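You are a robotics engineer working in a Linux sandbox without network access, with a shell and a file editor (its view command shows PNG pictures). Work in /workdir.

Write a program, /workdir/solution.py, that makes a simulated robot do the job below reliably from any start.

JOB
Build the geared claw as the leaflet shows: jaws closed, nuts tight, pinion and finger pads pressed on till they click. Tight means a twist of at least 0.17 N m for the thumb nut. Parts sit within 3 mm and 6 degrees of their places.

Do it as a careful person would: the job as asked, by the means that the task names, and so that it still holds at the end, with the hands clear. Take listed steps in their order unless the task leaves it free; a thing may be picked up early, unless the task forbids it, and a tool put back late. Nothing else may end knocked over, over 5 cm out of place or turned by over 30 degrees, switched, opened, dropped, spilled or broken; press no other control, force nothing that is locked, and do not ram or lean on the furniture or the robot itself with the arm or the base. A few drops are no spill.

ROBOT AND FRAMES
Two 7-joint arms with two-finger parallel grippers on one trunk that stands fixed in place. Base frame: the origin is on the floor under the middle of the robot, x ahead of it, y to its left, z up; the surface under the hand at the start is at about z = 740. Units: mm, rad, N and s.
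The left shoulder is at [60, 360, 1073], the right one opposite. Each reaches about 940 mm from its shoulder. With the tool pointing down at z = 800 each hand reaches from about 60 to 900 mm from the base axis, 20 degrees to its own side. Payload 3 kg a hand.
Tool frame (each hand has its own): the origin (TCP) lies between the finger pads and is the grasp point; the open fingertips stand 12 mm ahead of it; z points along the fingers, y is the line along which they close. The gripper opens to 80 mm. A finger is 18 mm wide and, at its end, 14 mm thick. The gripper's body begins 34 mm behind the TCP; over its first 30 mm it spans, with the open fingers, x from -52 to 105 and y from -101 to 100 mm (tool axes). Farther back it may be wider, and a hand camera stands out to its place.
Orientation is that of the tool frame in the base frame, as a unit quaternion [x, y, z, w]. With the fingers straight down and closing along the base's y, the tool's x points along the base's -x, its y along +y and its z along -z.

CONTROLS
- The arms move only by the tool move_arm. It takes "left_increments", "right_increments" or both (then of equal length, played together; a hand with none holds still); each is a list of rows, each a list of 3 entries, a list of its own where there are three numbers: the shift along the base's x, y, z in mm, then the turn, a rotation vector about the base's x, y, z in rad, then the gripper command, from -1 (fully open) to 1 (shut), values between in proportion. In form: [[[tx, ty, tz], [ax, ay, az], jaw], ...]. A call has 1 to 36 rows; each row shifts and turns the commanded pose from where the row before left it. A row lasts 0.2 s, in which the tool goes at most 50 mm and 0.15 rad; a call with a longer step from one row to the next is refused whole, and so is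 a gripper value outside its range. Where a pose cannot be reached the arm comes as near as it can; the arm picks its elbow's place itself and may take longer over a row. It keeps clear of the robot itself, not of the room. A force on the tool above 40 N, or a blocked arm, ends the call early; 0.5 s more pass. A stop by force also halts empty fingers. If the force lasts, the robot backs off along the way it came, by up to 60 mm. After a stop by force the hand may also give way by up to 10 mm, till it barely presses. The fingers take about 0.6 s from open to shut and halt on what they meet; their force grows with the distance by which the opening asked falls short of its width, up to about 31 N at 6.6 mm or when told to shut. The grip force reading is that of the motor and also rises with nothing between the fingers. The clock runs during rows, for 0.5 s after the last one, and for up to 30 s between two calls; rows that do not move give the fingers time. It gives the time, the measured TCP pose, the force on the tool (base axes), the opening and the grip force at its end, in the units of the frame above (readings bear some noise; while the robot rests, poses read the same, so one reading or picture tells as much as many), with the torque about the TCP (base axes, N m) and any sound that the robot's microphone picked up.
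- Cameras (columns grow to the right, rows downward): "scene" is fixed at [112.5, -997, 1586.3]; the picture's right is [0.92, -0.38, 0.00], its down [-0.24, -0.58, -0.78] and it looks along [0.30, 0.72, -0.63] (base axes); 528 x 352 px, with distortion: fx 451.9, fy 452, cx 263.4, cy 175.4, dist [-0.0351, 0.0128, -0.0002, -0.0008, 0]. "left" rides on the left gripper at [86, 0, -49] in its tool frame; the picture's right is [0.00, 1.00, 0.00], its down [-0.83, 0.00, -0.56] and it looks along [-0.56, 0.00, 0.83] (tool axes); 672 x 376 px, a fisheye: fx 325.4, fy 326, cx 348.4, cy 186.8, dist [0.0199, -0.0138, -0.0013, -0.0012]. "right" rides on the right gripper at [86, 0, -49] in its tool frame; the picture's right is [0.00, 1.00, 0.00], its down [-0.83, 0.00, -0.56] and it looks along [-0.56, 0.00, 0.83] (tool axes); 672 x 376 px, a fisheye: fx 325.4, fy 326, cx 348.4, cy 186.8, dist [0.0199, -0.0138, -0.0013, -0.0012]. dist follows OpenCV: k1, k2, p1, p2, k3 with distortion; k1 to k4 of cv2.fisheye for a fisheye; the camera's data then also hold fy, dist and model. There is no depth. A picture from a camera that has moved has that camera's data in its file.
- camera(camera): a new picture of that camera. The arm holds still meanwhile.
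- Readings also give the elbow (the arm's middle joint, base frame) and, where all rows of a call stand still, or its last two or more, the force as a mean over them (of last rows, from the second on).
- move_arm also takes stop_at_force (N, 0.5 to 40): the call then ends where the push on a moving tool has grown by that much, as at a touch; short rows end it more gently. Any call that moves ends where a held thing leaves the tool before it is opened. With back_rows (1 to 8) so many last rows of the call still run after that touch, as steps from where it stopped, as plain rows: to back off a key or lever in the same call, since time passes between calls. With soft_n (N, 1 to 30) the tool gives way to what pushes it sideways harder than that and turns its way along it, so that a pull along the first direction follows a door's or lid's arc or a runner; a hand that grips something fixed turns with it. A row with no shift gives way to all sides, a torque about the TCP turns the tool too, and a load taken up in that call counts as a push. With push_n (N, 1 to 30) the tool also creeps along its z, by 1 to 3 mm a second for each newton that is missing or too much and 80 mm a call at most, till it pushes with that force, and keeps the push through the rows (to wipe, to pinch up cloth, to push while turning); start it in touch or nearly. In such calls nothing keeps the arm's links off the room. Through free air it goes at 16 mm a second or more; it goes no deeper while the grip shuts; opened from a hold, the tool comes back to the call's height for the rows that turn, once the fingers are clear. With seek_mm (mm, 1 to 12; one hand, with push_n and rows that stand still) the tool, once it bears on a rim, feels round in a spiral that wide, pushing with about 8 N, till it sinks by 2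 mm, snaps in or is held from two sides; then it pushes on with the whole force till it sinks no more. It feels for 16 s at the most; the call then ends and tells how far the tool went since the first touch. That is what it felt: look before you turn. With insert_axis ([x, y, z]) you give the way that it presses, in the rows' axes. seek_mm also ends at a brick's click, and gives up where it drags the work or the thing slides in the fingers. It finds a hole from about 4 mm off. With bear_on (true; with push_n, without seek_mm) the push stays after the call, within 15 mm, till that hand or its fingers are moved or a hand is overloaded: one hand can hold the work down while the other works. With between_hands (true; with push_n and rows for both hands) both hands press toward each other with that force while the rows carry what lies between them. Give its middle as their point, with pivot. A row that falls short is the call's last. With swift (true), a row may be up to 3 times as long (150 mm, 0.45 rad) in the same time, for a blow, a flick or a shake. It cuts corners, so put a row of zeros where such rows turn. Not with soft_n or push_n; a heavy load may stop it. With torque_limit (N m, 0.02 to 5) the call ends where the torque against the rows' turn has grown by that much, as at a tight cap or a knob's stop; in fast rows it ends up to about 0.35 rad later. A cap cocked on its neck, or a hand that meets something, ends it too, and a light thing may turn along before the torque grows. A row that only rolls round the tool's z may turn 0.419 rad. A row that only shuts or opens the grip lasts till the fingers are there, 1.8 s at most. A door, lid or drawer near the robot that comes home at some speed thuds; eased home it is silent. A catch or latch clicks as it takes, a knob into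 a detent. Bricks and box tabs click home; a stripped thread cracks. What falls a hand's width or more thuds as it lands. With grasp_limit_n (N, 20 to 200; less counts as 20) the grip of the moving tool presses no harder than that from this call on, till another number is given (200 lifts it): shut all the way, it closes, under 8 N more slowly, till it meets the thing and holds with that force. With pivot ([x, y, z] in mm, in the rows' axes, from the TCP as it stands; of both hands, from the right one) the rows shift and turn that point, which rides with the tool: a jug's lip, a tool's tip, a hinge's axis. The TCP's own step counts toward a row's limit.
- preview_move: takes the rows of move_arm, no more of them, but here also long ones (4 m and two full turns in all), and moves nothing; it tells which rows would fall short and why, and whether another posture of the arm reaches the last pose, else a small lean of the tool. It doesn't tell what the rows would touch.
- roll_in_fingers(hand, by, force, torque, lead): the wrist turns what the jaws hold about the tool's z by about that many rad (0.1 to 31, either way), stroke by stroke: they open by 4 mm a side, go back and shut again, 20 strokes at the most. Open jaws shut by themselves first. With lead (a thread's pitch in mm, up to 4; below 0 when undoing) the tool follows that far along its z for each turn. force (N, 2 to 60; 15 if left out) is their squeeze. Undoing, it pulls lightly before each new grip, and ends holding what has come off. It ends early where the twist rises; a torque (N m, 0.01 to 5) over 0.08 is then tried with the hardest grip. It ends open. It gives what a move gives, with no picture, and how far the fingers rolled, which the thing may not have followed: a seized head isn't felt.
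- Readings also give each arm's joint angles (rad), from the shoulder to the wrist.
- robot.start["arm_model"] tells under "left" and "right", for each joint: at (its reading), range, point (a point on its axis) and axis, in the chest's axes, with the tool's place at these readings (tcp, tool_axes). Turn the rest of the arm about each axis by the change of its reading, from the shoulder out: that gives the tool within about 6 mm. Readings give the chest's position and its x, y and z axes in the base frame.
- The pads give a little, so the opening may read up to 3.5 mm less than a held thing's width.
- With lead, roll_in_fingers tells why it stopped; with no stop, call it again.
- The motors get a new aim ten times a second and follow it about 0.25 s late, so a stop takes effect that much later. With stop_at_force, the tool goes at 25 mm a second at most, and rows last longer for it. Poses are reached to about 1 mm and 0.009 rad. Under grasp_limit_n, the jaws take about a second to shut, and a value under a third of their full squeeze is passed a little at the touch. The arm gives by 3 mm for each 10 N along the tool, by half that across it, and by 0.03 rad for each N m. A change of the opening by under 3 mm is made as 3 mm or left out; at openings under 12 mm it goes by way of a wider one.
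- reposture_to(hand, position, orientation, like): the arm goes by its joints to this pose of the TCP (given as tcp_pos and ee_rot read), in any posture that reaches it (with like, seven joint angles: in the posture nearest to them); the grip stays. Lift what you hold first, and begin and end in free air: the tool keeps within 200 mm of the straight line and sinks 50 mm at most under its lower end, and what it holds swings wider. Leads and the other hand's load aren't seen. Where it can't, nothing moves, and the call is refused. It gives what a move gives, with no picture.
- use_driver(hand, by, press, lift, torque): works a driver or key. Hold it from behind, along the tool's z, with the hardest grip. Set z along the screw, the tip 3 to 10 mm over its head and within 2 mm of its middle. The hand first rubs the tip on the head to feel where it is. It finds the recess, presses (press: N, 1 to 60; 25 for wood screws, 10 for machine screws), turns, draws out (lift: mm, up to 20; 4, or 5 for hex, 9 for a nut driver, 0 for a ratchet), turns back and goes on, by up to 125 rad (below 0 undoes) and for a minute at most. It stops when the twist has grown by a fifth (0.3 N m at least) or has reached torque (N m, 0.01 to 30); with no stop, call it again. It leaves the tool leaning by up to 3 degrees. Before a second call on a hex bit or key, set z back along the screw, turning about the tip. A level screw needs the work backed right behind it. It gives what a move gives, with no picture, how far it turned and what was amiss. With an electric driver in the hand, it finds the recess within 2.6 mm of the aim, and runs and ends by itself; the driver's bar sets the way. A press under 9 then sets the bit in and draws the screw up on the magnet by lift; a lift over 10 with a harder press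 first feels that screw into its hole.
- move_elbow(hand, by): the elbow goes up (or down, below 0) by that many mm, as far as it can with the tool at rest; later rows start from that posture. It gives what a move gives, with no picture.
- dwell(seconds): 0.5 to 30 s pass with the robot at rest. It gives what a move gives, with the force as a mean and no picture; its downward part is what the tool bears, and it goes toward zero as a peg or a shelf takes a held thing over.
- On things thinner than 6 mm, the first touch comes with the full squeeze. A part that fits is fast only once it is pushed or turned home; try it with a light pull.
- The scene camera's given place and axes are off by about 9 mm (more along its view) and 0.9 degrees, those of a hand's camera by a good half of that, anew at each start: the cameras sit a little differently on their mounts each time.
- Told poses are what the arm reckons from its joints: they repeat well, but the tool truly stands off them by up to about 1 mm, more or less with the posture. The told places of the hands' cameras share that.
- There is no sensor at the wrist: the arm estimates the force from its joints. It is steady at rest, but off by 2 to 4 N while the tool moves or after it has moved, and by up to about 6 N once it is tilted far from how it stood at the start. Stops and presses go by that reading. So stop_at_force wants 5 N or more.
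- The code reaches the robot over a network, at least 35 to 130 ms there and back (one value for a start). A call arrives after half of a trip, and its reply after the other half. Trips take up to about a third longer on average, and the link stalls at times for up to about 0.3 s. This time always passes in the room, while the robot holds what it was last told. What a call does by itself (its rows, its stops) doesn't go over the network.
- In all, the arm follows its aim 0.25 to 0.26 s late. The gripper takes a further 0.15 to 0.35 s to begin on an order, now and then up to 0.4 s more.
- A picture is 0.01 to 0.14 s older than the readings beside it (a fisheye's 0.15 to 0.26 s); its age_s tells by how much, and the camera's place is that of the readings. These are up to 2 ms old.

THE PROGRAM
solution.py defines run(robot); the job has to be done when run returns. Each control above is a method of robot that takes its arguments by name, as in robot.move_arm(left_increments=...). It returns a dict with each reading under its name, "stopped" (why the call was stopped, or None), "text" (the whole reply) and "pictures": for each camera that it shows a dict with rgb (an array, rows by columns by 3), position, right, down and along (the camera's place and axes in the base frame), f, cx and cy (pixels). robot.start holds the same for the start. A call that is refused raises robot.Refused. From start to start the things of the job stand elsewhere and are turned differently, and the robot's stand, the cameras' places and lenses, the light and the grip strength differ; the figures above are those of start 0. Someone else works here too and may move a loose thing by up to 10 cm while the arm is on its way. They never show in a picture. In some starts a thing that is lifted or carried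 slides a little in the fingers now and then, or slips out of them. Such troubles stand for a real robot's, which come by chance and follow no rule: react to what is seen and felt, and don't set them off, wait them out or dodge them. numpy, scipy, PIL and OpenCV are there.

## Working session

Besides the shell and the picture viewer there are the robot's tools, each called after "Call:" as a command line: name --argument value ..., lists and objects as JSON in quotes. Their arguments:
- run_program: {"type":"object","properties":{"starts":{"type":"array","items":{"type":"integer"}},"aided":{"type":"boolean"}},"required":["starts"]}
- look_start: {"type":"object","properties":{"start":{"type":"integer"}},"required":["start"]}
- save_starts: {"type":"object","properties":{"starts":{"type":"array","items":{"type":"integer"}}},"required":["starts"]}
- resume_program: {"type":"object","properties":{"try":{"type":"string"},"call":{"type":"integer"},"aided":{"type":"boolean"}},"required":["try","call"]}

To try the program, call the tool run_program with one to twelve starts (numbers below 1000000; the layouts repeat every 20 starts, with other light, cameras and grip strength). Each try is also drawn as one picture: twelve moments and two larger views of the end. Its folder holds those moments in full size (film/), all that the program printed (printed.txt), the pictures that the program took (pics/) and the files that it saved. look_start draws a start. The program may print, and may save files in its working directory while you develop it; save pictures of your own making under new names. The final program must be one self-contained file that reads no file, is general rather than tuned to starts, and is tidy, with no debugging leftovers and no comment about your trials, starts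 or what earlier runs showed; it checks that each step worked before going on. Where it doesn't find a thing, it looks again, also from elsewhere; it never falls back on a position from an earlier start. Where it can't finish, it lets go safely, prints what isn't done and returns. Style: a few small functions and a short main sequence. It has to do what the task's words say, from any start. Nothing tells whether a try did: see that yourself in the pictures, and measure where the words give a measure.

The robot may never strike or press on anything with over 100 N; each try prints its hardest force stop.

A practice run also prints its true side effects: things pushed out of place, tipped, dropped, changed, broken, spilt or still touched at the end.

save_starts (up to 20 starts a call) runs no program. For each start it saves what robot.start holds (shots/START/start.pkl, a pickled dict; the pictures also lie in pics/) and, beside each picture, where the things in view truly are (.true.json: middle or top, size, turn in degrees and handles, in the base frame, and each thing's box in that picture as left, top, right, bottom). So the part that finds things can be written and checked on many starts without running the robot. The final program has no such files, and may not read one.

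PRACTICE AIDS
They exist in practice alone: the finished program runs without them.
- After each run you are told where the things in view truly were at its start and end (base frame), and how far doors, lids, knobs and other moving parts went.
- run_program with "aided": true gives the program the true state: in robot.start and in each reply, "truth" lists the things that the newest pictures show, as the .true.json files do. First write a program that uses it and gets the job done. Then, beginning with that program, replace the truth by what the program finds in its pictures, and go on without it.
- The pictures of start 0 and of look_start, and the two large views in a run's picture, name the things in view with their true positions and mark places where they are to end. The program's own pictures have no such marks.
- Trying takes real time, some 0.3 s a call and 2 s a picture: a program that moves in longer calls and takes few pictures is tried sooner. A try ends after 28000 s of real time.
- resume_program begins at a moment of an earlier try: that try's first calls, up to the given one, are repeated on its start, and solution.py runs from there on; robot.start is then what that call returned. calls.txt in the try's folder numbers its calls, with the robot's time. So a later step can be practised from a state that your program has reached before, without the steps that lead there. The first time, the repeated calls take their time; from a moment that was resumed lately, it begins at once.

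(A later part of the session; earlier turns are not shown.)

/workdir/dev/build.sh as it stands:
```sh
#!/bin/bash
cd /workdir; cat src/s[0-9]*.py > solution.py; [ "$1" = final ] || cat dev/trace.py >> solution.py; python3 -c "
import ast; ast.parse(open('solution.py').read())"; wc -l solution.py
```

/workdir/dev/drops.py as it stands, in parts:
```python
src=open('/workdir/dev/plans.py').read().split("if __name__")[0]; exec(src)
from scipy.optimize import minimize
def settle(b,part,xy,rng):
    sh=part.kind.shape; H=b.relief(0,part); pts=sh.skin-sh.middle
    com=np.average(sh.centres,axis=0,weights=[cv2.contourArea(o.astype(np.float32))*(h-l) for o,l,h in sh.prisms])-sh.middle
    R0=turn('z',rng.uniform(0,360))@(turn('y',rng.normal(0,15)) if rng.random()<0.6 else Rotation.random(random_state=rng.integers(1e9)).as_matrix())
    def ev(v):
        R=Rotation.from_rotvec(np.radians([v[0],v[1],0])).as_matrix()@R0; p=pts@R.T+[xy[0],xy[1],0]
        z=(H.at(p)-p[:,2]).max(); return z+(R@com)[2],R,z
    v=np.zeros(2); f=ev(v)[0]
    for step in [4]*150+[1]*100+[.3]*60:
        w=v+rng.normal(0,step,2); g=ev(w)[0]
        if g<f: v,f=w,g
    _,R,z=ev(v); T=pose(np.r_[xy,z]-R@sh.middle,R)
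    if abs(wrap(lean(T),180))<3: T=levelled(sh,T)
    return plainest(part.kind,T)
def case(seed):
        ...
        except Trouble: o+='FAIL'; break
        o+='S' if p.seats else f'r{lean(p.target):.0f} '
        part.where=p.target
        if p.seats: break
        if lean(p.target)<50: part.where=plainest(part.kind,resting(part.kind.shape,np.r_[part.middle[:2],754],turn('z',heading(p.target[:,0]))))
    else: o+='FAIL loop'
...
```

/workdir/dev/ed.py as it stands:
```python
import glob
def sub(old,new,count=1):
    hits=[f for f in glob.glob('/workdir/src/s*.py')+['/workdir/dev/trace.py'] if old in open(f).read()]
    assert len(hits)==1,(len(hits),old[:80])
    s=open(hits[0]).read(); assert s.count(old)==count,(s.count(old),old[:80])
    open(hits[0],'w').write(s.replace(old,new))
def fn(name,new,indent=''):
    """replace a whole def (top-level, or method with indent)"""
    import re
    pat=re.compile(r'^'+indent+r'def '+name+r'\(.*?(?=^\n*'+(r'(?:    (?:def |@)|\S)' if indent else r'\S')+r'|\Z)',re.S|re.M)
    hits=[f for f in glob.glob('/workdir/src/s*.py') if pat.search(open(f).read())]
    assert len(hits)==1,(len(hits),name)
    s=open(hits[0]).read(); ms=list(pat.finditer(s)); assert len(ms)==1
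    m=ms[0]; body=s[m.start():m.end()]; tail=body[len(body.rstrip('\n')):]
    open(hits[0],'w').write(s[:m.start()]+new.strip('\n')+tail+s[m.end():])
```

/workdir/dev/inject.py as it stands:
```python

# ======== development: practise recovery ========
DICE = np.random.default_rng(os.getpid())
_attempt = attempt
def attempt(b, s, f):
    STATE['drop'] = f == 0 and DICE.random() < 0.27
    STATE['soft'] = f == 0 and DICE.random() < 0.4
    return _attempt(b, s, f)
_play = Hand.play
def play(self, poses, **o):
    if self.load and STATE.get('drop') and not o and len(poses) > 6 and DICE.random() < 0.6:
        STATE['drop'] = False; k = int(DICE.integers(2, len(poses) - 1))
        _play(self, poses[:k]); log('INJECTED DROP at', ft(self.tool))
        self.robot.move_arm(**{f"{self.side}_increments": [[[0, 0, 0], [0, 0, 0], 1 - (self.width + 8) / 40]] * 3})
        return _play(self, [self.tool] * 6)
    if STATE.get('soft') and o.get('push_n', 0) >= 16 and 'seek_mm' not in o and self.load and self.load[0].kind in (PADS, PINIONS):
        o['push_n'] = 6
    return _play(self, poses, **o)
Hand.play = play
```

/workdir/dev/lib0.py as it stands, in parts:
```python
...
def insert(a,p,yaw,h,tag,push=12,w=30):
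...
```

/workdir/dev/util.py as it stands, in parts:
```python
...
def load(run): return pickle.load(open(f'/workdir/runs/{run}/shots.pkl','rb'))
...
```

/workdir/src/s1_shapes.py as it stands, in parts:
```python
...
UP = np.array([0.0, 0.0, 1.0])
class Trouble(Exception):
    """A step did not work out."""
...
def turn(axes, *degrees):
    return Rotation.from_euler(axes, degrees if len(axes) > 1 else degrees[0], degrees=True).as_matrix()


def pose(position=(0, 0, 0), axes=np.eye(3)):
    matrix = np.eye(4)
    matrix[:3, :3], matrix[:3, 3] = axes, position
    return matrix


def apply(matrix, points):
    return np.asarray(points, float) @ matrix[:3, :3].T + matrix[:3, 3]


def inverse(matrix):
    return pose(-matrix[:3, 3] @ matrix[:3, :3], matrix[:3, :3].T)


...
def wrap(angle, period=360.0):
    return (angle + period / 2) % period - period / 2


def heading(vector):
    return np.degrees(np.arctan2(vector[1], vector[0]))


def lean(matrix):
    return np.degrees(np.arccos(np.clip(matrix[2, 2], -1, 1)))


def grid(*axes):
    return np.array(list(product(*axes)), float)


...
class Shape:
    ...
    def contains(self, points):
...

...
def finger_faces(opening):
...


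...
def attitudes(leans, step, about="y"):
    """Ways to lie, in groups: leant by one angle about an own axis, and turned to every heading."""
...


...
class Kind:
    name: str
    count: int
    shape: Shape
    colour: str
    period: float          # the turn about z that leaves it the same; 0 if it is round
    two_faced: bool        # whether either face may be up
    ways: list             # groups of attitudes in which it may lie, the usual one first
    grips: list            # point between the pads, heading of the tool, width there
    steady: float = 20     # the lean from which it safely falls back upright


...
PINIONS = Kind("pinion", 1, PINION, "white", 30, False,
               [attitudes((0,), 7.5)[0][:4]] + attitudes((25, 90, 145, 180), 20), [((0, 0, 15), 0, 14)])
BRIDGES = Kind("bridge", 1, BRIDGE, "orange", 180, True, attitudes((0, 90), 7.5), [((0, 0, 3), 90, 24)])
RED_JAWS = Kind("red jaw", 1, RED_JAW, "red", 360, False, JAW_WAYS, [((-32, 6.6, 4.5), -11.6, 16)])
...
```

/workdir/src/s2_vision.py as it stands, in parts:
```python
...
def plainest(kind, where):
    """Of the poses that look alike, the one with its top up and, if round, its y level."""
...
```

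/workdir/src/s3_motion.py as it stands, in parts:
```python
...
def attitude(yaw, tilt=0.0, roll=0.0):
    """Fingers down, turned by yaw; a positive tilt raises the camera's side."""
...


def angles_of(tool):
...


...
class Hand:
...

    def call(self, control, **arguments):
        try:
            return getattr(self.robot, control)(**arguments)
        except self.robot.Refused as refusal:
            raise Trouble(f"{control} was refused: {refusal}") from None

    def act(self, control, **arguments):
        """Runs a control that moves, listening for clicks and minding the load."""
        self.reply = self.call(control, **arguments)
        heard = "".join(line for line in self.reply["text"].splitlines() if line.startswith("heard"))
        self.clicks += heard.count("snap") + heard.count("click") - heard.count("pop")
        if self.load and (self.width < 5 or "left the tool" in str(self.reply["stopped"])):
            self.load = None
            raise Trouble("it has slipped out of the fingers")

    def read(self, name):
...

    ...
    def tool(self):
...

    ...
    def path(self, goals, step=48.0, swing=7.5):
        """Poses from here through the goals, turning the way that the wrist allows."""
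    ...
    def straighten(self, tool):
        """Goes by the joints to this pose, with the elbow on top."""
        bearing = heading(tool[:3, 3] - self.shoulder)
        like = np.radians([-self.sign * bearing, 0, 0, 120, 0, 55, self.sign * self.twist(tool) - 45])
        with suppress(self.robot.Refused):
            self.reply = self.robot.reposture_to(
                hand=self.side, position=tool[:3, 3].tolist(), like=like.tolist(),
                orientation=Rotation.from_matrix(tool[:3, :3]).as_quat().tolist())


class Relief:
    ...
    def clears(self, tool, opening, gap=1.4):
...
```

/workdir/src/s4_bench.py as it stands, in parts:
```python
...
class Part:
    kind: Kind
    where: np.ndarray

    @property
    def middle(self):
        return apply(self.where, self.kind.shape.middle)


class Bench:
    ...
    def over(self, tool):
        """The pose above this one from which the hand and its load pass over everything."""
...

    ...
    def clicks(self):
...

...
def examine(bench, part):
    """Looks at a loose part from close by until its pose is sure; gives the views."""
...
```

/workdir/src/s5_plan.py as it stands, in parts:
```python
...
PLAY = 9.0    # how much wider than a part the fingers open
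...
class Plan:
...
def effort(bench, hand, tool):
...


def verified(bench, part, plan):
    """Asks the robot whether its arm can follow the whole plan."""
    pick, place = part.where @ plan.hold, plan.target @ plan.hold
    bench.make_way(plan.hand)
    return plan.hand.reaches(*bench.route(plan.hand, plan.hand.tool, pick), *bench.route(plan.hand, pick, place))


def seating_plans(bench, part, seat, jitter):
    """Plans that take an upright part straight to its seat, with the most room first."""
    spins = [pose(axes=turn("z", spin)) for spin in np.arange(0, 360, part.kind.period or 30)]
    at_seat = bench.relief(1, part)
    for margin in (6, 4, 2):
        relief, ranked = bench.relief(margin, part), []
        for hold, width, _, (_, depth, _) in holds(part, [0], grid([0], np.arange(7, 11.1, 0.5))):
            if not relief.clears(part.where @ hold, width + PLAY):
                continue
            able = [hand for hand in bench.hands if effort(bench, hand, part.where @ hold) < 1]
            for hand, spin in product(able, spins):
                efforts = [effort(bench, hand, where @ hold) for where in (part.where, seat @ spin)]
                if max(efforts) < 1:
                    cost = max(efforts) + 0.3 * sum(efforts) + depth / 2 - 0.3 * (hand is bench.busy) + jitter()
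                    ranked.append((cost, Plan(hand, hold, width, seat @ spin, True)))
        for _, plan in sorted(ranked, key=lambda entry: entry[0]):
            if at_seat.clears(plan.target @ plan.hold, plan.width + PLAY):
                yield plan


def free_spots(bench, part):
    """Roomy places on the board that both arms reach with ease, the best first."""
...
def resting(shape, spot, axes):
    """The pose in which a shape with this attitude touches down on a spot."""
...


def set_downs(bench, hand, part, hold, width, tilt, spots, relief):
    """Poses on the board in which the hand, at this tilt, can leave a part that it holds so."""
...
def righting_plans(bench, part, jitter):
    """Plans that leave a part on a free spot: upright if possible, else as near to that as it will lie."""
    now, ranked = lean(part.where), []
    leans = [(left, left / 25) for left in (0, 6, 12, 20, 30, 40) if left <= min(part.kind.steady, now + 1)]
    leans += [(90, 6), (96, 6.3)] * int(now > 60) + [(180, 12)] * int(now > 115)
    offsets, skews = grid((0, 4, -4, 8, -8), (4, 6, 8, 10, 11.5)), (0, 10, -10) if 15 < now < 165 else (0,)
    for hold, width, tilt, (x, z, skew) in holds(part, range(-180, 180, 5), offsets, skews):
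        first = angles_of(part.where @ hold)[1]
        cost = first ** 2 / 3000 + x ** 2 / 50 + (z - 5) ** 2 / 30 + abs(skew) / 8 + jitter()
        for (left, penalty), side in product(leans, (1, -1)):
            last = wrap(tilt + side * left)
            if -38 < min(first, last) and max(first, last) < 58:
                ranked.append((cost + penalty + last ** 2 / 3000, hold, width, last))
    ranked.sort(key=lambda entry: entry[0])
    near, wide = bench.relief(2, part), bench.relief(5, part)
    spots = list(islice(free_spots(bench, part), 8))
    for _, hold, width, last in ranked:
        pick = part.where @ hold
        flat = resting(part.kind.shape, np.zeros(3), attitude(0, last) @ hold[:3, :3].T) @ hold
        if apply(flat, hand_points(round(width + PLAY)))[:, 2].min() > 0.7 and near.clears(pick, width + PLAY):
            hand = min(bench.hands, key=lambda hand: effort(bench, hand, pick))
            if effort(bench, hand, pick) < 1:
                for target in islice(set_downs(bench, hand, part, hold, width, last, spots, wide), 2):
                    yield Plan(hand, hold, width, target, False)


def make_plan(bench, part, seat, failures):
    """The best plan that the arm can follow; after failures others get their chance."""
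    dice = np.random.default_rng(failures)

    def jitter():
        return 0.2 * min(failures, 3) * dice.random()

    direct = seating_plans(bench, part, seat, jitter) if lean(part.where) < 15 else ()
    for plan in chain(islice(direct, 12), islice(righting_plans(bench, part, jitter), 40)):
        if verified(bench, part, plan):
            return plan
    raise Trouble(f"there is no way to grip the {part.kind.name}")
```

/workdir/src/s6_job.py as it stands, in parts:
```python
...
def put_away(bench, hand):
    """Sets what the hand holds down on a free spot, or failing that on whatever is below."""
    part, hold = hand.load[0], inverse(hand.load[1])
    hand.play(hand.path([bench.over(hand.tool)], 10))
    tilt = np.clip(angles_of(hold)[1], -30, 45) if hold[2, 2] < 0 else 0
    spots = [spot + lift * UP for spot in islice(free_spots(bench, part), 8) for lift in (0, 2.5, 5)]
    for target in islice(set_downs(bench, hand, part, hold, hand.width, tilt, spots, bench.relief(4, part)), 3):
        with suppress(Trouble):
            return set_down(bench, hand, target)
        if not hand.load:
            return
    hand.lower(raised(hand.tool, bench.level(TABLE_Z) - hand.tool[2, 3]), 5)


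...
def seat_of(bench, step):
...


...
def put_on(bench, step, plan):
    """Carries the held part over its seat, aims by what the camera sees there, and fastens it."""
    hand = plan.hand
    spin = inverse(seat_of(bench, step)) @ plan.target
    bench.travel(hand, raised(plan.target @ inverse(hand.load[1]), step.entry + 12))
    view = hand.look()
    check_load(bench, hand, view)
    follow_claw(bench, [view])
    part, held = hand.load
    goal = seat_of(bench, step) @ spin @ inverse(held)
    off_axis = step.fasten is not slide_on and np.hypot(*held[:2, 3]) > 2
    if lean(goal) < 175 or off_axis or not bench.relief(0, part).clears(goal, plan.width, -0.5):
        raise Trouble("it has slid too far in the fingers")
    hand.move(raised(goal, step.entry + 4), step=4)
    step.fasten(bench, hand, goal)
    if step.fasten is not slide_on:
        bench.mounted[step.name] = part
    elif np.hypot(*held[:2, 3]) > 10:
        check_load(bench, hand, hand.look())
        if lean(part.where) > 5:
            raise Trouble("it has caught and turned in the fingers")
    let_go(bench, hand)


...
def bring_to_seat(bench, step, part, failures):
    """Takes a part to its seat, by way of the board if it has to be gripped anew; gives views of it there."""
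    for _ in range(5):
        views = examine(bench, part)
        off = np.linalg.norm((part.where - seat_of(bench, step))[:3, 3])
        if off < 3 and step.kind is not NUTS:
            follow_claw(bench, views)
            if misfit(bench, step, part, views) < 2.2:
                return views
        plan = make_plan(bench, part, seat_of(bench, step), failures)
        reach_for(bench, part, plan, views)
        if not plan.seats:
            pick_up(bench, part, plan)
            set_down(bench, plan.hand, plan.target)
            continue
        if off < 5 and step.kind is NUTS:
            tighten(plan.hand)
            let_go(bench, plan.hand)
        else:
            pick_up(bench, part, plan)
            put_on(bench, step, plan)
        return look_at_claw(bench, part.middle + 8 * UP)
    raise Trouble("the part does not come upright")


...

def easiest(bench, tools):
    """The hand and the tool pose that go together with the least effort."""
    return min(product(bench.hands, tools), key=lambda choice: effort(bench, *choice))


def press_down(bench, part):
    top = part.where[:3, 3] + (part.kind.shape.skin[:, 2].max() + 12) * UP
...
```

```bash
cd /workdir; cat > /tmp/e.py <<'EOF'
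import sys; sys.path.insert(0,'/workdir/dev')
from ed import *
fn('call','''
    def call(self, control, **arguments):
        """Runs a control of the robot, listening for clicks."""
        try:
            reply = getattr(self.robot, control)(**arguments)
        except self.robot.Refused as refusal:
            raise Trouble(f"{control} was refused: {refusal}") from None
        heard = "".join(line for line in reply["text"].splitlines() if line.startswith("heard"))
        self.clicks += heard.count("snap") + heard.count("click") - heard.count("pop")
        return reply
''','    ')
fn('act','''
    def act(self, control, **arguments):
        """Runs a control that moves, minding the load."""
        self.reply = self.call(control, **arguments)
        if self.load and (self.width < 3 or "left the tool" in str(self.reply["stopped"])):
            self.load = None
            raise Trouble("it has slipped out of the fingers")
''','    ')
sub('''        with suppress(self.robot.Refused):
            self.reply = self.robot.reposture_to(
                hand=self.side, position=tool[:3, 3].tolist(), like=like.tolist(),
                orientation=Rotation.from_matrix(tool[:3, :3]).as_quat().tolist())
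''','''        with suppress(Trouble):
            self.reply = self.call("reposture_to", hand=self.side, position=tool[:3, 3].tolist(), like=like.tolist(),
                                   orientation=Rotation.from_matrix(tool[:3, :3]).as_quat().tolist())
''')
sub("    for margin in (6, 4, 2):\n","    for margin, gap in ((6, 1.4), (4, 1.4), (2, 1.4), (2, 0.4)):\n")
sub("if not relief.clears(part.where @ hold, width + PLAY):","if not relief.clears(part.where @ hold, width + PLAY, gap):")
sub('''def make_plan(bench, part, seat, failures):''','''def parking(bench, hand, part, hold, width):
    """Poses on free spots in which a part that is held so can be left, as upright as may be."""
    tilt = np.clip(angles_of(hold)[1], -30, 45) if hold[2, 2] < 0 else 0
    spots = [spot + lift * UP for spot in islice(free_spots(bench, part), 8) for lift in (0, 2.5, 5, 10)]
    return set_downs(bench, hand, part, hold, width, tilt, spots, bench.relief(4, part))


def pinches(part):
    """Ways to pinch a part from straight above, however it lies: (how insecure, tool pose, width)."""
    points = apply(part.where, part.kind.shape.skin) - part.middle
    for yaw in range(0, 180, 10):
        local = points @ attitude(yaw)
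        for x, z in grid(np.arange(-60, 61, 4), local[:, 2].min() + np.arange(-9, 28, 1.5)):
            outer, inner = (local[(np.abs(local[:, 0] - x) < half) & (local[:, 2] - z < tip)]
                            for half, tip in ((10.5, 12.5), (6, 9.1)))
            if len(inner) > 3 and 5.5 < np.ptp(outer[:, 1]) < 66:
                low, high = outer[:, 1].min(), outer[:, 1].max()
                one, other = (outer[np.abs(outer[:, 1] - y) < 0.8][:, ::2] for y in (low, high))
                askew = np.linalg.norm(one[:, None] - other, axis=2).min() / (high - low)
                cost = 4 * askew + (high - low - np.ptp(inner[:, 1])) / 3 + abs(x) / 25 + abs(z - 2) / 20
                for axes in (attitude(yaw), attitude(yaw + 180)):
                    yield cost, pose(part.middle + attitude(yaw) @ [x, (low + high) / 2, z], axes), high - low


def rescue_plans(bench, part, jitter):
    """Plans that fetch a part out of an awkward place by any pinch that the fingers have room for."""
    relief = bench.relief(1, part)
    for _, pick, width in sorted(pinches(part), key=lambda entry: entry[0] + jitter()):
        if relief.clears(pick, width + PLAY, 0.6):
            hand, hold = easiest(bench, [pick])[0], inverse(part.where) @ pick
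            if effort(bench, hand, pick) < 1:
                for target in islice(parking(bench, hand, part, hold, width), 1):
                    yield Plan(hand, hold, width, target, False)


def make_plan(bench, part, seat, failures):''')
sub('''def easiest(bench, tools):
    """The hand and the tool pose that go together with the least effort."""
    return min(product(bench.hands, tools), key=lambda choice: effort(bench, *choice))


''','')
sub('''def verified(bench, part, plan):''','''def easiest(bench, tools):
    """The hand and the tool pose that go together with the least effort."""
    return min(product(bench.hands, tools), key=lambda choice: effort(bench, *choice))


def verified(bench, part, plan):''')
sub("""            hand = min(bench.hands, key=lambda hand: effort(bench, hand, pick))
""","""            hand, _ = easiest(bench, [pick])
""")
sub("""    for plan in chain(islice(direct, 12), islice(righting_plans(bench, part, jitter), 40)):
""","""    righting, rescue = righting_plans(bench, part, jitter), rescue_plans(bench, part, jitter)
    for plan in chain(islice(direct, 12), islice(righting, 40), islice(rescue, 20)):
""")
sub("""    part, hold = hand.load[0], inverse(hand.load[1])
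    hand.play(hand.path([bench.over(hand.tool)], 10))
    tilt = np.clip(angles_of(hold)[1], -30, 45) if hold[2, 2] < 0 else 0
    spots = [spot + lift * UP for spot in islice(free_spots(bench, part), 8) for lift in (0, 2.5, 5)]
    for target in islice(set_downs(bench, hand, part, hold, hand.width, tilt, spots, bench.relief(4, part)), 3):
""","""    hand.play(hand.path([bench.over(hand.tool)], 10))
    for target in islice(parking(bench, hand, hand.load[0], inverse(hand.load[1]), hand.width), 3):
""")
EOF
python3 /tmp/e.py; python3 - <<'EOF'
s=open('/workdir/dev/drops.py').read()
s=s.replace("""        o+='S' if p.seats else f'r{lean(p.target):.0f} '""","""        o+='S' if p.seats else f'{"X" if RES else "r"}{lean(p.target):.0f} '+(f'(c{RES[-1]:.1f} w{p.width:.0f}) ' if RES else ''); RES.clear()""")
s=s.replace("if __name__","""RES=[]; _rp=rescue_plans
def rescue_plans(b,part,j):
    C={tuple(np.round(T.ravel(),2)):c for c,T,w in pinches(part)}
    for p in _rp(b,part,j): RES.append(C.get(tuple(np.round((part.where@p.hold).ravel(),2)),-1)); yield p
if __name__""")
s=s.replace("""        if lean(p.target)<50: part.where=plainest(part.kind,resting(part.kind.shape,np.r_[part.middle[:2],754],turn('z',heading(p.target[:,0]))))""",
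"""        part.where=settle(b,part,part.middle[:2],np.random.default_rng(0),p.target[:3,:3])""")
s=s.replace("def settle(b,part,xy,rng):","def settle(b,part,xy,rng,R1=None):").replace("    def ev(v):","    if R1 is not None: R0=R1\n    def ev(v):")
open('/workdir/dev/drops.py','w').write(s)
EOF
F=($(grep FAIL /tmp/d0.txt | cut -d' ' -f1)); (timeout 560 python3 dev/drops.py ${F[@]:0:30} > /tmp/p1.txt 2>&1 & timeout 560 python3 dev/drops.py ${F[@]:30} > /tmp/p2.txt 2>&1; wait); cat /tmp/p1.txt /tmp/p2.txt | sort -k2,3 | cut -c1-150
```

```text
                                                   ^
                                                   ^
  File "/workdir/dev/drops.py", line 1
  File "/workdir/dev/drops.py", line 1
    src=open('/workdir/dev/plans.py').read().split("RES=[]; _rp=rescue_plans
    src=open('/workdir/dev/plans.py').read().split("RES=[]; _rp=rescue_plans
SyntaxError: unterminated string literal (detected at line 1)
SyntaxError: unterminated string literal (detected at line 1)
```

```bash
cd /workdir; python3 - <<'EOF'
s=open('/workdir/dev/drops.py').read()
i=s.index('if __name__")[0]')
s="src=open('/workdir/dev/plans.py').read().split(\""+s[i:]
open('/workdir/dev/drops.py','w').write(s)
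EOF
F=($(grep FAIL /tmp/d0.txt | cut -d' ' -f1)); (timeout 560 python3 dev/drops.py ${F[@]:0:30} > /tmp/p1.txt 2>&1 & timeout 560 python3 dev/drops.py ${F[@]:30} > /tmp/p2.txt 2>&1; wait); cat /tmp/p1.txt /tmp/p2.txt | sort -k2,3 | cut -c1-150
```

```text
1 bridge at [ 15. -40.  31.] lean 46: X43 (c2.8 w23) S 4
109 bridge at [-12. -73.   0.] lean 34: X18 (c1.2 w25) S 4
161 bridge at [ -8. -90.  -8.] lean 23: X16 (c0.8 w26) S 3
165 bridge at [ -55. -137.  -15.] lean 24: X23 (c1.0 w25) S 3
169 bridge at [  3. -55.  11.] lean 63: X63 (c3.7 w7) X90 (c0.5 w7) X90 (c0.5 w7) X90 (c0.5 w7) X90 (c0.5 w7) FAIL loop 27
177 bridge at [-112. -183.  -17.] lean 19: X19 (c1.9 w26) S 5
190 bridge at [-122. -230.   -4.] lean 90: X90 (c0.2 w6) X90 (c0.2 w6) X90 (c0.2 w6) X90 (c0.2 w6) X89 (c0.3 w6) FAIL loop 23
193 bridge at [ -86. -190.  -17.] lean 19: X19 (c1.5 w26) S 4
221 bridge at [-110. -198.   -5.] lean 88: X88 (c0.7 w7) X90 (c0.7 w7) X88 (c0.6 w7) X90 (c0.7 w7) X89 (c0.7 w7) FAIL loop 16
224 bridge at [-110. -217.  -14.] lean 41: X41 (c3.3 w23) S 3
243 bridge at [ 10. -61.  -1.] lean 63: X44 (c4.4 w8) S 3
277 bridge at [-112. -179.  -17.] lean 19: X19 (c1.2 w26) S 3
38 bridge at [ -85. -190.  -11.] lean 11: X11 (c0.6 w26) S 6
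73 bridge at [-100. -178.  -21.] lean 0: X0 (c1.2 w24) S 6
95 bridge at [ 40. -26.  15.] lean 35: X25 (c3.2 w39) S 4
174 green finger pad at [-39.  -3.   8.] lean 0: FAIL 11
268 green finger pad at [33.  1. 34.] lean 102: X102 (c1.6 w17) r20 S 6
275 green finger pad at [-31.  14.  20.] lean 106: X106 (c1.2 w17) r12 S 6
280 green finger pad at [-5.  4. 14.] lean 72: FAIL 6
41 green finger pad at [-9. 14. 24.] lean 45: X44 (c0.6 w22) S 11
82 green finger pad at [-26.  -5.   8.] lean 180: FAIL 11
129 green jaw at [  19. -176.  -15.] lean 166: X166 (c1.4 w19) r96 r90 X30 (c0.1 w18) S 8
139 green jaw at [  18. -134.  -11.] lean 11: X10 (c1.3 w17) S 4
143 green jaw at [ 20. -21.  40.] lean 29: X6 (c1.3 w45) S 4
18 green jaw at [  34. -109.   -5.] lean 27: X22 (c1.0 w20) S 5
19 green jaw at [ 27. -53.  24.] lean 97: X97 (c1.8 w10) r96 r96 r96 r96 FAIL loop 8
211 green jaw at [   5. -145.   -4.] lean 90: X90 (c1.1 w10) X90 (c1.1 w10) X90 (c1.1 w10) X90 (c1.1 w10) X90 (c1.1 w10) FAIL loop 16
222 green jaw at [  41. -120.   -7.] lean 27: X25 (c1.5 w19) S 4
238 green jaw at [ 39. -38.  20.] lean 90: X90 (c1.1 w9) X90 (c0.4 w9) X90 (c0.4 w9) X90 (c0.4 w9) X90 (c0.4 w9) FAIL loop 14
245 green jaw at [  54. -110.   -4.] lean 23: X23 (c0.9 w21) S 4
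281 green jaw at [ 3. -9. 30.] lean 22: X13 (c1.6 w17) S 3
48 green jaw at [ 26. -88.  -3.] lean 23: X21 (c0.7 w18) S 6
61 green jaw at [ 11. -96.  -1.] lean 113: X113 (c2.0 w23) r96 r96 r96 r96 FAIL loop 7
78 green jaw at [ 13. -64.  11.] lean 15: X9 (c1.6 w48) S 4
81 green jaw at [  12. -165.   -8.] lean 9: X7 (c0.9 w16) S 5
233 left spacer at [  2. 162. -19.] lean 0: X0 (c5.0 w18) S 8
114 pinion at [ 53. -87. -12.] lean 143: X143 (c1.8 w38) X143 (c0.2 w42) X143 (c0.2 w42) X143 (c0.2 w42) X143 (c0.2 w42) FAIL loop 23
124 pinion at [ 44. -38.  27.] lean 111: X111 (c0.4 w41) X144 (c0.2 w42) X144 (c0.2 w42) X144 (c0.2 w42) X144 (c0.2 w42) FAIL loop 20
170 pinion at [48. 66.  1.] lean 98: X98 (c1.0 w37) X143 (c0.3 w42) X143 (c0.3 w42) X143 (c0.3 w42) X143 (c0.3 w42) FAIL loop 28
198 pinion at [ 82. -39.  10.] lean 148: X148 (c0.1 w42) X143 (c0.3 w42) X143 (c0.3 w42) X143 (c0.3 w42) X143 (c0.3 w42) FAIL loop 23
203 pinion at [-79. -16.  22.] lean 124: X124 (c0.2 w41) X144 (c0.2 w42) X144 (c0.2 w42) X144 (c0.2 w42) X144 (c0.2 w42) FAIL loop 27
50 pinion at [ 75. -33.  12.] lean 143: X143 (c0.3 w42) X143 (c0.3 w41) X143 (c0.3 w41) X143 (c0.3 w41) X143 (c0.3 w41) FAIL loop 27
155 red jaw at [13. 66. 23.] lean 44: X34 (c1.1 w19) S 3
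209 red jaw at [ -4. 113. -12.] lean 149: X149 (c0.4 w19) r96 X110 (c2.4 w10) r96 X110 (c2.4 w10) FAIL loop 11
258 red jaw at [21. 40. 11.] lean 9: X8 (c1.3 w48) S 5
261 red jaw at [ 25. 109. -15.] lean 0: X0 (c1.5 w47) S 4
269 red jaw at [ 49. 139.  -3.] lean 84: X84 (c0.9 w9) X91 (c0.7 w10) X91 (c0.7 w10) X91 (c0.7 w10) X91 (c0.7 w10) FAIL loop 15
35 red jaw at [ 44. 152. -10.] lean 9: X4 (c1.1 w50) S 6
49 red jaw at [27. 87.  2.] lean 20: X5 (c1.0 w60) S 5
91 red jaw at [-4. 37. 18.] lean 27: X8 (c1.0 w53) S 5
253 right spacer at [ -6. 164. -13.] lean 90: X90 (c0.8 w11) r20 S 7
210 right thumb nut at [-52. -52.  10.] lean 44: X28 (c1.2 w26) S 11
293 right thumb nut at [  4. -53.  16.] lean 29: X19 (c0.5 w26) S 13
113 servo at [68. 64. -3.] lean 59: X38 (c0.4 w34) S 3
142 servo at [ 35. 141.  -9.] lean 122: X122 (c0.6 w13) r90 r0 S 4
149 servo at [ 90. -17.  -5.] lean 21: X21 (c0.7 w33) S 3
230 servo at [ 76.  83. -18.] lean 90: r90 r90 r90 r90 r90 FAIL loop 5
297 servo at [91. 17. 11.] lean 37: X30 (c0.3 w33) S 2
53 servo at [96.  6. -9.] lean 74: X72 (c0.2 w33) r0 S 6
85 servo at [-44.  88. -18.] lean 90: X90 (c0.7 w32) r6 S 8
```

```bash
cd /workdir; cat > /tmp/e.py <<'EOF'
import sys; sys.path.insert(0,'/workdir/dev')
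from ed import *
sub('''+ attitudes((25, 90, 145, 180), 20), [((0, 0, 15), 0, 14)])''','''+ attitudes((25, 90, 145, 180), 20),
               [((0, 0, 15), 0, 14), ((0, 0, 4.5), 15, 41)], 55)''')
sub("    grips: list            # point between the pads, heading of the tool, width there","    grips: list            # point between the pads, heading of the tool, width there; the first for seating")
fn('holds','''
def holds(part, grips, tilts, offsets, skews=(0,)):
    """Ways to grip a part from above with the pads about level: (hold, width, tilt to its axis, offset)."""
    spins = range(0, 360, 180 if part.kind.period >= 180 else 15)
    for (point, yaw, width), spin, tilt, skew in product(grips, spins, tilts, skews):
        axes = attitude(yaw + spin, tilt) @ turn("z", skew)
        _, closing, pointing = part.where[2, :3] @ axes
        if abs(closing) < 0.15 and pointing < -0.55:
            for x, z in offsets:
                hold = pose(point - axes @ [x, 0, z], axes)
                if not part.kind.shape.contains(apply(hold, finger_faces(width + 2))).any():
                    yield hold, width, tilt, (x, z, skew)
''')
sub("holds(part, [0], grid(","holds(part, part.kind.grips[:1], [0], grid(")
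sub("holds(part, range(-180, 180, 5), offsets, skews)","holds(part, part.kind.grips, range(-180, 180, 5), offsets, skews)")
sub("for left in (0, 6, 12, 20, 30, 40) if","for left in (0, 6, 12, 20, 30, 40, 55) if")
fn('set_downs','''
def set_downs(bench, hand, part, hold, width, slant, spots, relief):
    """Poses on the board in which the hand, at this tilt and roll, can leave a part that it holds so."""
    def cost(target):
        askew = wrap(heading(target[:, 0]) - heading(bench.base[:, 0]), part.kind.period or 1)
        return effort(bench, hand, target @ hold) + abs(askew) / 150

    for spot in spots:
        targets = [resting(part.kind.shape, spot, attitude(yaw, *slant) @ hold[:3, :3].T) for yaw in range(0, 360, 20)]
        for target in sorted(targets, key=cost):
            if effort(bench, hand, target @ hold) < 0.95 and relief.clears(target @ hold, width + PLAY, 0.5):
                yield target
''')
sub("set_downs(bench, hand, part, hold, width, last, spots, wide)","set_downs(bench, hand, part, hold, width, [last], spots, wide)")
fn('parking','''
def parking(bench, hand, part, hold, width):
    """Poses on free spots in which a part that is held so can be left, to stand or fall upright if it will."""
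    _, closing, pointing = hold[2, :3]
    tilt = np.clip(angles_of(hold)[1], -30, 45) if pointing < -0.5 else 0
    roll = 20 * np.sign(closing) if abs(closing) > 0.7 else 0
    spots = [spot + lift * UP for spot in islice(free_spots(bench, part), 8) for lift in (0, 2.5, 5, 10)]
    return set_downs(bench, hand, part, hold, width, (tilt, roll), spots, bench.relief(4, part))
''')
EOF
python3 /tmp/e.py;  (timeout 560 python3 dev/drops.py 169 190 221 19 211 238 61 209 269 > /tmp/p1.txt 2>&1 & timeout 560 python3 dev/drops.py 114 124 170 198 203 50 230 > /tmp/p2.txt 2>&1; wait); cat /tmp/p1.txt /tmp/p2.txt | sort -k2,3 | cut -c1-150; python3 - <<'EOF'
import sys; sys.argv=['x','0','0']
exec(open('/workdir/dev/drops.py').read())
b,part,seat,step=case(230); print(part.where)
p=make_plan(b,part,seat,0); print(p.target,p.width,angles_of(part.where@p.hold),angles_of(p.target@p.hold))
for PLAY in (6,4):
  for s in (174,280,82):
    b,part,seat,step=case(s)
    try: p=make_plan(b,part,seat,0); print(PLAY,s,'ok',p.seats,p.width)
    except Trouble: print(PLAY,s,'fail')
EOF
```

```text
169 bridge at [  3. -55.  11.] lean 63: X43 (c3.7 w7) S 3
190 bridge at [-122. -230.   -4.] lean 90: X70 (c0.2 w6) S 4
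221 bridge at [-110. -198.   -5.] lean 88: X69 (c0.7 w7) S 3
19 green jaw at [ 27. -53.  24.] lean 97: X77 (c1.8 w10) S 3
211 green jaw at [   5. -145.   -4.] lean 90: X70 (c1.1 w10) S 3
238 green jaw at [ 39. -38.  20.] lean 90: X70 (c1.1 w9) S 3
61 green jaw at [ 11. -96.  -1.] lean 113: X113 (c2.0 w23) r96 r96 r96 r96 FAIL loop 7
114 pinion at [ 53. -87. -12.] lean 143: X143 (c1.8 w38) r55 S 14
124 pinion at [ 44. -38.  27.] lean 111: r40 S 4
170 pinion at [48. 66.  1.] lean 98: r40 S 4
198 pinion at [ 82. -39.  10.] lean 148: r90 r20 S 12
203 pinion at [-79. -16.  22.] lean 124: r55 S 7
50 pinion at [ 75. -33.  12.] lean 143: r90 r55 S 14
209 red jaw at [ -4. 113. -12.] lean 149: X149 (c0.4 w19) r96 X90 (c2.4 w10) X70 (c0.4 w10) S 22
269 red jaw at [ 49. 139.  -3.] lean 84: X64 (c0.9 w9) S 6
230 servo at [ 76.  83. -18.] lean 90: r90 r90 r90 r90 r90 FAIL loop 9
[[  0.     0.2   -0.98 661.45]
 [ -0.    -0.98  -0.2   16.04]
 [ -1.     0.    -0.   760.03]
 [  0.     0.     0.     1.  ]]
[[  0.     0.34   0.94 395.2 ]
 [ -0.     0.94  -0.34  35.39]
 [ -1.     0.     0.   760.  ]
 [  0.     0.     0.     1.  ]] 22.6 [-168.68    0.07    0.03] [-20.   0.   0.]
6 174 fail
6 280 fail
6 82 fail
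4 174 fail
4 280 fail
4 82 fail
```

```bash
cd /workdir; cat > /tmp/e.py <<'EOF'
import sys; sys.path.insert(0,'/workdir/dev')
from ed import *
sub('''    def cost(target):
        askew = wrap(heading(target[:, 0]) - heading(bench.base[:, 0]), part.kind.period or 1)
        return effort(bench, hand, target @ hold) + abs(askew) / 150

    for spot in spots:
        targets = [resting(part.kind.shape, spot, attitude(yaw, *slant) @ hold[:3, :3].T) for yaw in range(0, 360, 20)]
        for target in sorted(targets, key=cost):
''','''    for spot in spots:
        targets = [resting(part.kind.shape, spot, attitude(yaw, *slant) @ hold[:3, :3].T) for yaw in range(0, 360, 20)]
        for target in sorted(targets, key=lambda to: effort(bench, hand, to @ hold) + unhandiness(bench, part.kind, to)):
''')
sub('''def set_downs(''','''def unhandiness(bench, kind, where):
    """How ill a pose suits the next grip, which rights a lying part and seats any other."""
    if 60 < lean(where) < 160:
        slanted = pose(where[:3, 3], attitude(heading(where[:, 2]), 50))
        return 2 * max(0.7, effort(bench, *easiest(bench, [slanted])))
    return abs(wrap(heading(where[:, 0]) - heading(bench.base[:, 0]), kind.period or 1)) / 150


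def set_downs(''')
sub('''    for _ in range(5):
        views = examine(bench, part)
''','''    for regrips in range(5):
        views = examine(bench, part)
''')
sub("plan = make_plan(bench, part, seat_of(bench, step), failures)","plan = make_plan(bench, part, seat_of(bench, step), failures + regrips // 3)")
EOF
python3 /tmp/e.py; (timeout 570 python3 dev/drops.py 230 85 142 53 $(seq 300 370) > /tmp/p1.txt 2>&1 & (timeout 570 python3 dev/plans.py 2 3 4 8 9 10 11 12 14 18 19;  timeout 400 python3 dev/drops.py 371 430) > /tmp/p2.txt 2>&1; wait); head -4 /tmp/p1.txt; head -11 /tmp/p2.txt; cat /tmp/p1.txt /tmp/p2.txt | grep -c lean;  cat /tmp/p1.txt /tmp/p2.txt | grep FAIL | cut -c1-150
```

```text
230 servo at [ 76.  83. -18.] lean 90: r90 r6 S 4
85 servo at [-44.  88. -18.] lean 90: X70 (c0.7 w32) r90 r90 r90 r90 FAIL loop 22
142 servo at [ 35. 141.  -9.] lean 122: X122 (c0.6 w13) r90 r0 S 12
53 servo at [96.  6. -9.] lean 74: X54 (c0.2 w33) r0 S 12
2  ser:L spa:L spa:L red:L gre:L bri:L thu:r(l52,t-3>-35,l20)R thu:R pin:L fin:R fin:R 23
3  ser:l(l0,t10>10,l0)!L spa:L spa:L red:L gre:R bri:R thu:l(l92,t47>-33,l12)L thu:r(l42,t-2>40,l0)R pin:R fin:L fin:L 20
4  ser:l(l0,t-0>-0,l0)L spa:R spa:L red:L gre:R bri:L thu:L thu:l(l180,t50>-34,l96)!l(l96,t51>-25,l20)R pin:R fin:R fin:R 30
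8  ser:L spa:L spa:L red:L gre:R bri:L thu:L thu:r(l40,t-10>30,l0)L pin:L fin:L fin:L 18
9  ser:R spa:R spa:R red:L gre:L bri:L thu:l(l89,t-6>-5,l90)r(l90,t45>-25,l20)R thu:L pin:L fin:L fin:R 19
10  ser:L spa:L spa:R red:R gre:R bri:R thu:r(l180,t-15>-15,l180)l(l180,t50>-34,l96)l(l96,t51>-25,l20)L thu:L pin:L fin:L fin:R 15
11  ser:R spa:l(l88,t-3>45,l40)L spa:L red:L gre:R bri:R thu:R thu:R pin:R fin:R fin:R 8
12  ser:L! spa:L spa:L red:L gre:R bri:R thu:R thu:l(l90,t50>-34,l6)R pin:R fin:R fin:L 10
14  ser:R spa:R spa:r(l56,t21>-29,l6)!R red:R gre:R bri:L thu:L thu:r(l180,t-5>-5,l180)l(l180,t50>-34,l96)r(l96,t26>-30,l40)R pin:R fin:R fin:R 13
18  ser:L spa:R spa:L red:L gre:R bri:L thu:l(l59,t28>55,l31)L thu:L pin:L fin:L fin:L 9
19  ser:R spa:R spa:R red:R gre:R bri:L thu:r(l90,t-30>48,l12)R thu:L pin:L fin:L fin:L 6
134
85 servo at [-44.  88. -18.] lean 90: X70 (c0.7 w32) r90 r90 r90 r90 FAIL loop 22
330 green finger pad at [-31.  -6.   8.] lean 0: FAIL 8
347 red jaw at [-15. 126. -16.] lean 156: X156 (c1.6 w21) r96 r96 r96 r96 FAIL loop 7
383 servo at [84. 50. 14.] lean 20: r0 r0 r0 r0 r0 FAIL loop 4
414 green jaw at [  43. -124.  -17.] lean 171: X171 (c1.6 w53) r90 X141 (c0.9 w19) r96 r90 FAIL loop 12
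```

```bash
cd /workdir; cat > /tmp/t.py <<'EOF'
import sys; sys.argv=['x','0','0']
exec(open('/workdir/dev/drops.py').read())
for s in (383,85):
    b,part,seat,step=case(s); print('base',b.base[:3,3])
    for k in range(4):
        p=make_plan(b,part,seat,0); print(p.hand.side,p.seats,'from',part.where[:3,3],heading(part.where[:,0]).round(),heading(part.where[:,2]).round(),'to',p.target[:3,3],heading(p.target[:,0]).round(),heading(p.target[:,2]).round(),lean(p.target).round(),p.width,angles_of(part.where@p.hold),angles_of(p.target@p.hold), unhandiness(b,part.kind,p.target))
        part.where=p.target; part.where=settle(b,part,part.middle[:2],np.random.default_rng(0),p.target[:3,:3]); print('  settled',part.where[:3,3],lean(part.where), part.where[2,:3])
EOF
python3 /tmp/t.py
```

```text
base [670. -20. 778.]
left False from [748.51  28.7  777.58] 120.0 19.0 to [510.  80. 754.] -150.0 99.0 0.0 12 [-149.63   -4.9    -4.07] [-60.  15.   0.] 0.9999999999999998
  settled [510.  80. 754.] 1.2074182697257333e-06 [-0. -0.  1.]
left False from [510.  80. 754.] -150.0 99.0 to [510.  80. 754.] -150.0 0.0 0.0 12 [-60.   0.   0.] [-60.  -0.   0.] 0.9999999999999998
  settled [510.  80. 754.] 0.0 [0. 0. 1.]
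left False from [510.  80. 754.] -150.0 0.0 to [510.  80. 754.] -150.0 0.0 0.0 12 [-60.  -0.   0.] [-60.  -0.   0.] 0.9999999999999998
  settled [510.  80. 754.] 0.0 [0. 0. 1.]
left False from [510.  80. 754.] -150.0 0.0 to [510.  80. 754.] -150.0 0.0 0.0 12 [-60.  -0.   0.] [-60.  -0.   0.] 0.9999999999999998
  settled [510.  80. 754.] 0.0 [0. 0. 1.]
base [470. -20. 778.]
right False from [410.63  67.48 760.01] -166.0 0.0 to [295.98  84.85 770.33] -30.0 -19.0 70.0 32.48349167652955 [80. -0. -0.] [ 60.  -0. -20.] 1.4
  settled [295.17  85.32 760.01] 89.95734168904741 [-1.  0.  0.]
left False from [295.17  85.32 760.01] 18.0 -20.0 to [297.93  90.12 760.  ] -40.0 -40.0 90.0 32 [-19.72  -0.04   0.03] [-40.   0.   0.] 1.4
  settled [297.93  90.12 760.  ] 89.99999999999999 [-1.  0.  0.]
left False from [297.93  90.12 760.  ] -40.0 -40.0 to [297.93  90.12 760.  ] -40.0 -40.0 90.0 32 [-40.   0.   0.] [-40.   0.   0.] 1.4
  settled [297.93  90.12 760.  ] 89.99999999999999 [-1.  0.  0.]
left False from [297.93  90.12 760.  ] -40.0 -40.0 to [297.93  90.12 760.  ] -40.0 -40.0 90.0 32 [-40.   0.   0.] [-40.   0.   0.] 1.4
  settled [297.93  90.12 760.  ] 89.99999999999999 [-1.  0.  0.]
```

```bash
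cd /workdir; cat > /tmp/e.py <<'EOF'
import sys; sys.path.insert(0,'/workdir/dev')
from ed import *
fn('unhandiness','''
def handy(bench, part, where, relief):
    """Whether a pose suits the next grip, which rights a lying part and seats any other."""
    if 60 < lean(where) < 160:
        slanted = pose(apply(where, part.kind.shape.middle) + 10 * UP, attitude(heading(where[:, 2]), 50))
        return effort(bench, *easiest(bench, [slanted])) < 0.9 and relief.clears(slanted, 40)
    point, yaw, _ = part.kind.grips[0]
    grips = [pose(point, attitude(yaw + spin)) for spin in (0, 180)]
    ends = pose(where[:3, 3], turn("z", heading(where[:, 0]))), part.seat
    return part.kind.period < 180 or any(max(effort(bench, hand, end @ grip) for end in ends) < 0.95
                                         for hand, grip in product(bench.hands, grips))
''')
fn('set_downs','''
def set_downs(bench, hand, part, hold, width, slant, spots, relief):
    """Poses on the board in which the hand, at this tilt and roll, can leave a part that it holds so."""
    second_best = []
    for spot in spots:
        targets = [resting(part.kind.shape, spot, attitude(yaw, *slant) @ hold[:3, :3].T) for yaw in range(0, 360, 20)]
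        for target in sorted(targets, key=lambda target: effort(bench, hand, target @ hold)):
            if effort(bench, hand, target @ hold) < 0.95 and relief.clears(target @ hold, width + PLAY, 0.5):
                if handy(bench, part, target, relief):
                    yield target
                else:
                    second_best.append(target)
    yield from second_best
''')
sub("""    kind: Kind
    where: np.ndarray

""","""    kind: Kind
    where: np.ndarray
    seat: np.ndarray = None

""")
sub("def seating_plans(bench, part, seat, jitter):","def seating_plans(bench, part, jitter):")
sub("""    spins = [pose(axes=turn("z", spin)) for spin in np.arange(0, 360, part.kind.period or 30)]
""","""    seats = [part.seat @ pose(axes=turn("z", spin)) for spin in np.arange(0, 360, part.kind.period or 30)]
""")
sub("""            for hand, spin in product(able, spins):
                efforts = [effort(bench, hand, where @ hold) for where in (part.where, seat @ spin)]""","""            for hand, seat in product(able, seats):
                efforts = [effort(bench, hand, where @ hold) for where in (part.where, seat)]""")
sub("Plan(hand, hold, width, seat @ spin, True)","Plan(hand, hold, width, seat, True)")
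sub("def make_plan(bench, part, seat, failures):","def make_plan(bench, part, failures):")
sub("seating_plans(bench, part, seat, jitter) if","seating_plans(bench, part, jitter) if")
sub("""        views = examine(bench, part)
        off = np.linalg.norm((part.where - seat_of(bench, step))[:3, 3])
""","""        views, part.seat = examine(bench, part), seat_of(bench, step)
        off = np.linalg.norm((part.where - part.seat)[:3, 3])
""")
sub("make_plan(bench, part, seat_of(bench, step), failures + regrips // 3)","make_plan(bench, part, failures + regrips // 3)")
sub("spin = inverse(seat_of(bench, step)) @ plan.target","spin = inverse(hand.load[0].seat) @ plan.target")
for f in ('plans','drops'):
    s=open(f'/workdir/dev/{f}.py').read().replace("try: p=make_plan(b,part,seat,0)","try: part.seat=seat; p=make_plan(b,part,k//3)"); open(f'/workdir/dev/{f}.py','w').write(s)
EOF
python3 /tmp/e.py; (timeout 570 python3 dev/drops.py 230 85 142 53 383 $(seq 431 520) > /tmp/p1.txt 2>&1 & (timeout 570 python3 dev/plans.py $(seq 0 19);  timeout 330 python3 dev/drops.py 521 580) > /tmp/p2.txt 2>&1; wait); head -5 /tmp/p1.txt; head -20 /tmp/p2.txt; cat /tmp/p1.txt /tmp/p2.txt | grep -c lean;  cat /tmp/p1.txt /tmp/p2.txt | grep FAIL | cut -c1-150
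```

```text
Still running in the background as job /tmp/bash_jobs.1000/02e1a1b88e3e (pid 9745).
```

```bash
cat /tmp/bash_jobs.1000/02e1a1b88e3e/stdout /tmp/bash_jobs.1000/02e1a1b88e3e/stderr
```

```text
230 servo at [ 76.  83. -18.] lean 90: r90 r6 S 5
85 servo at [-44.  88. -18.] lean 90: X70 (c0.7 w32) r90 r90 r90 r6 FAIL loop 17
142 servo at [ 35. 141.  -9.] lean 122: X122 (c0.6 w13) r90 r0 S 10
53 servo at [96.  6. -9.] lean 74: X54 (c0.2 w33) r0 S 9
383 servo at [84. 50. 14.] lean 20: r0 S 1
0  ser:l(l0,t-0>0,l0)L spa:R spa:R red:R gre:R bri:L thu:L thu:L pin:R fin:L fin:L 13
1  ser:L spa:L spa:L red:L gre:R bri:R thu:R thu:R pin:R fin:R fin:L 11
2  ser:L spa:L spa:L red:L gre:L bri:L thu:r(l52,t-3>-35,l20)R thu:R pin:L fin:R fin:R 18
3  ser:l(l0,t10>10,l0)!L spa:L spa:L red:L gre:R bri:R thu:l(l92,t47>-33,l12)L thu:r(l42,t-2>40,l0)R pin:R fin:L fin:L 17
4  ser:l(l0,t-0>-0,l0)L spa:R spa:L red:L gre:R bri:L thu:L thu:l(l180,t50>-34,l96)!l(l96,t51>-25,l20)R pin:R fin:R fin:R 26
5  ser:L spa:L spa:L red:L gre:R bri:R thu:R thu:R pin:R fin:L fin:r(l0,t5>5,l0)!R 21
6  ser:r(l0,t-0>-0,l0)R spa:L spa:R red:R gre:R bri:L thu:L thu:L pin:L fin:L fin:L 14
7  ser:L spa:L spa:R red:R gre:R bri:L thu:R thu:L pin:R fin:R fin:R 14
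8  ser:L spa:L spa:L red:L gre:R bri:L thu:L thu:r(l40,t-10>30,l0)L pin:L fin:L fin:L 14
9  ser:R spa:R spa:R red:L gre:L bri:L thu:l(l89,t-6>-5,l90)r(l90,t45>-25,l20)R thu:L pin:L fin:L fin:R 19
10  ser:L spa:L spa:R red:R gre:R bri:R thu:r(l180,t-15>-15,l180)l(l180,t50>-34,l96)l(l96,t51>-25,l20)L thu:L pin:L fin:L fin:R 25
11  ser:R spa:l(l88,t-3>45,l40)L spa:L red:L gre:R bri:R thu:R thu:R pin:R fin:R fin:R 16
12  ser:L! spa:L spa:L red:L gre:R bri:R thu:R thu:l(l90,t50>-34,l6)R pin:R fin:R fin:L 19
13  ser:l(l0,t-0>-0,l0)L spa:L spa:L red:L gre:R bri:L thu:L thu:L pin:L fin:L fin:L 10
14  ser:R spa:R spa:r(l56,t21>-29,l6)!R red:R gre:R bri:L thu:L thu:r(l180,t-5>-5,l180)l(l180,t50>-34,l96)l(l96,t51>-25,l20)L pin:L fin:R fin:R 22
15  ser:R spa:L spa:R red:R gre:R bri:L thu:R thu:L pin:R fin:R fin:R 9
16  ser:L spa:L spa:L red:L gre:R bri:R thu:R thu:R pin:R fin:L fin:L 10
17  ser:L spa:L spa:L red:L gre:R bri:R thu:R thu:R pin:R fin:L fin:L! 8
18  ser:L spa:R spa:L red:L gre:R bri:L thu:l(l59,t28>55,l31)L thu:L pin:L fin:L fin:L 16
19  ser:R spa:R spa:R red:R gre:R bri:L thu:r(l90,t-30>48,l12)R thu:L pin:L fin:L fin:L 9
154
85 servo at [-44.  88. -18.] lean 90: X70 (c0.7 w32) r90 r90 r90 r6 FAIL loop 17
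513 green jaw at [  29. -174.  -14.] lean 153: X153 (c1.9 w51) r90 X141 (c0.9 w19) r96 r90 FAIL loop 21
```

```bash
cd /workdir; sed -i "s/DICE.random() < 0.27/DICE.random() < (0.55 if s.kind.period else 0.15)/; s/STATE\['soft'\] = f == 0 and DICE.random() < 0.4/STATE['soft'] = False/" dev/inject.py; dev/build.sh; cat dev/inject.py >> solution.py; python3 -m pyflakes src/*.py 2>/dev/null | grep -v "undefined name\|imported but" | head; dev/build.sh final; python3 -m pyflakes solution.py 2>&1 | head; dev/build.sh; cat dev/inject.py >> solution.py
```

```text
1629 solution.py
1569 solution.py
python3.13: No module named pyflakes
1629 solution.py
```

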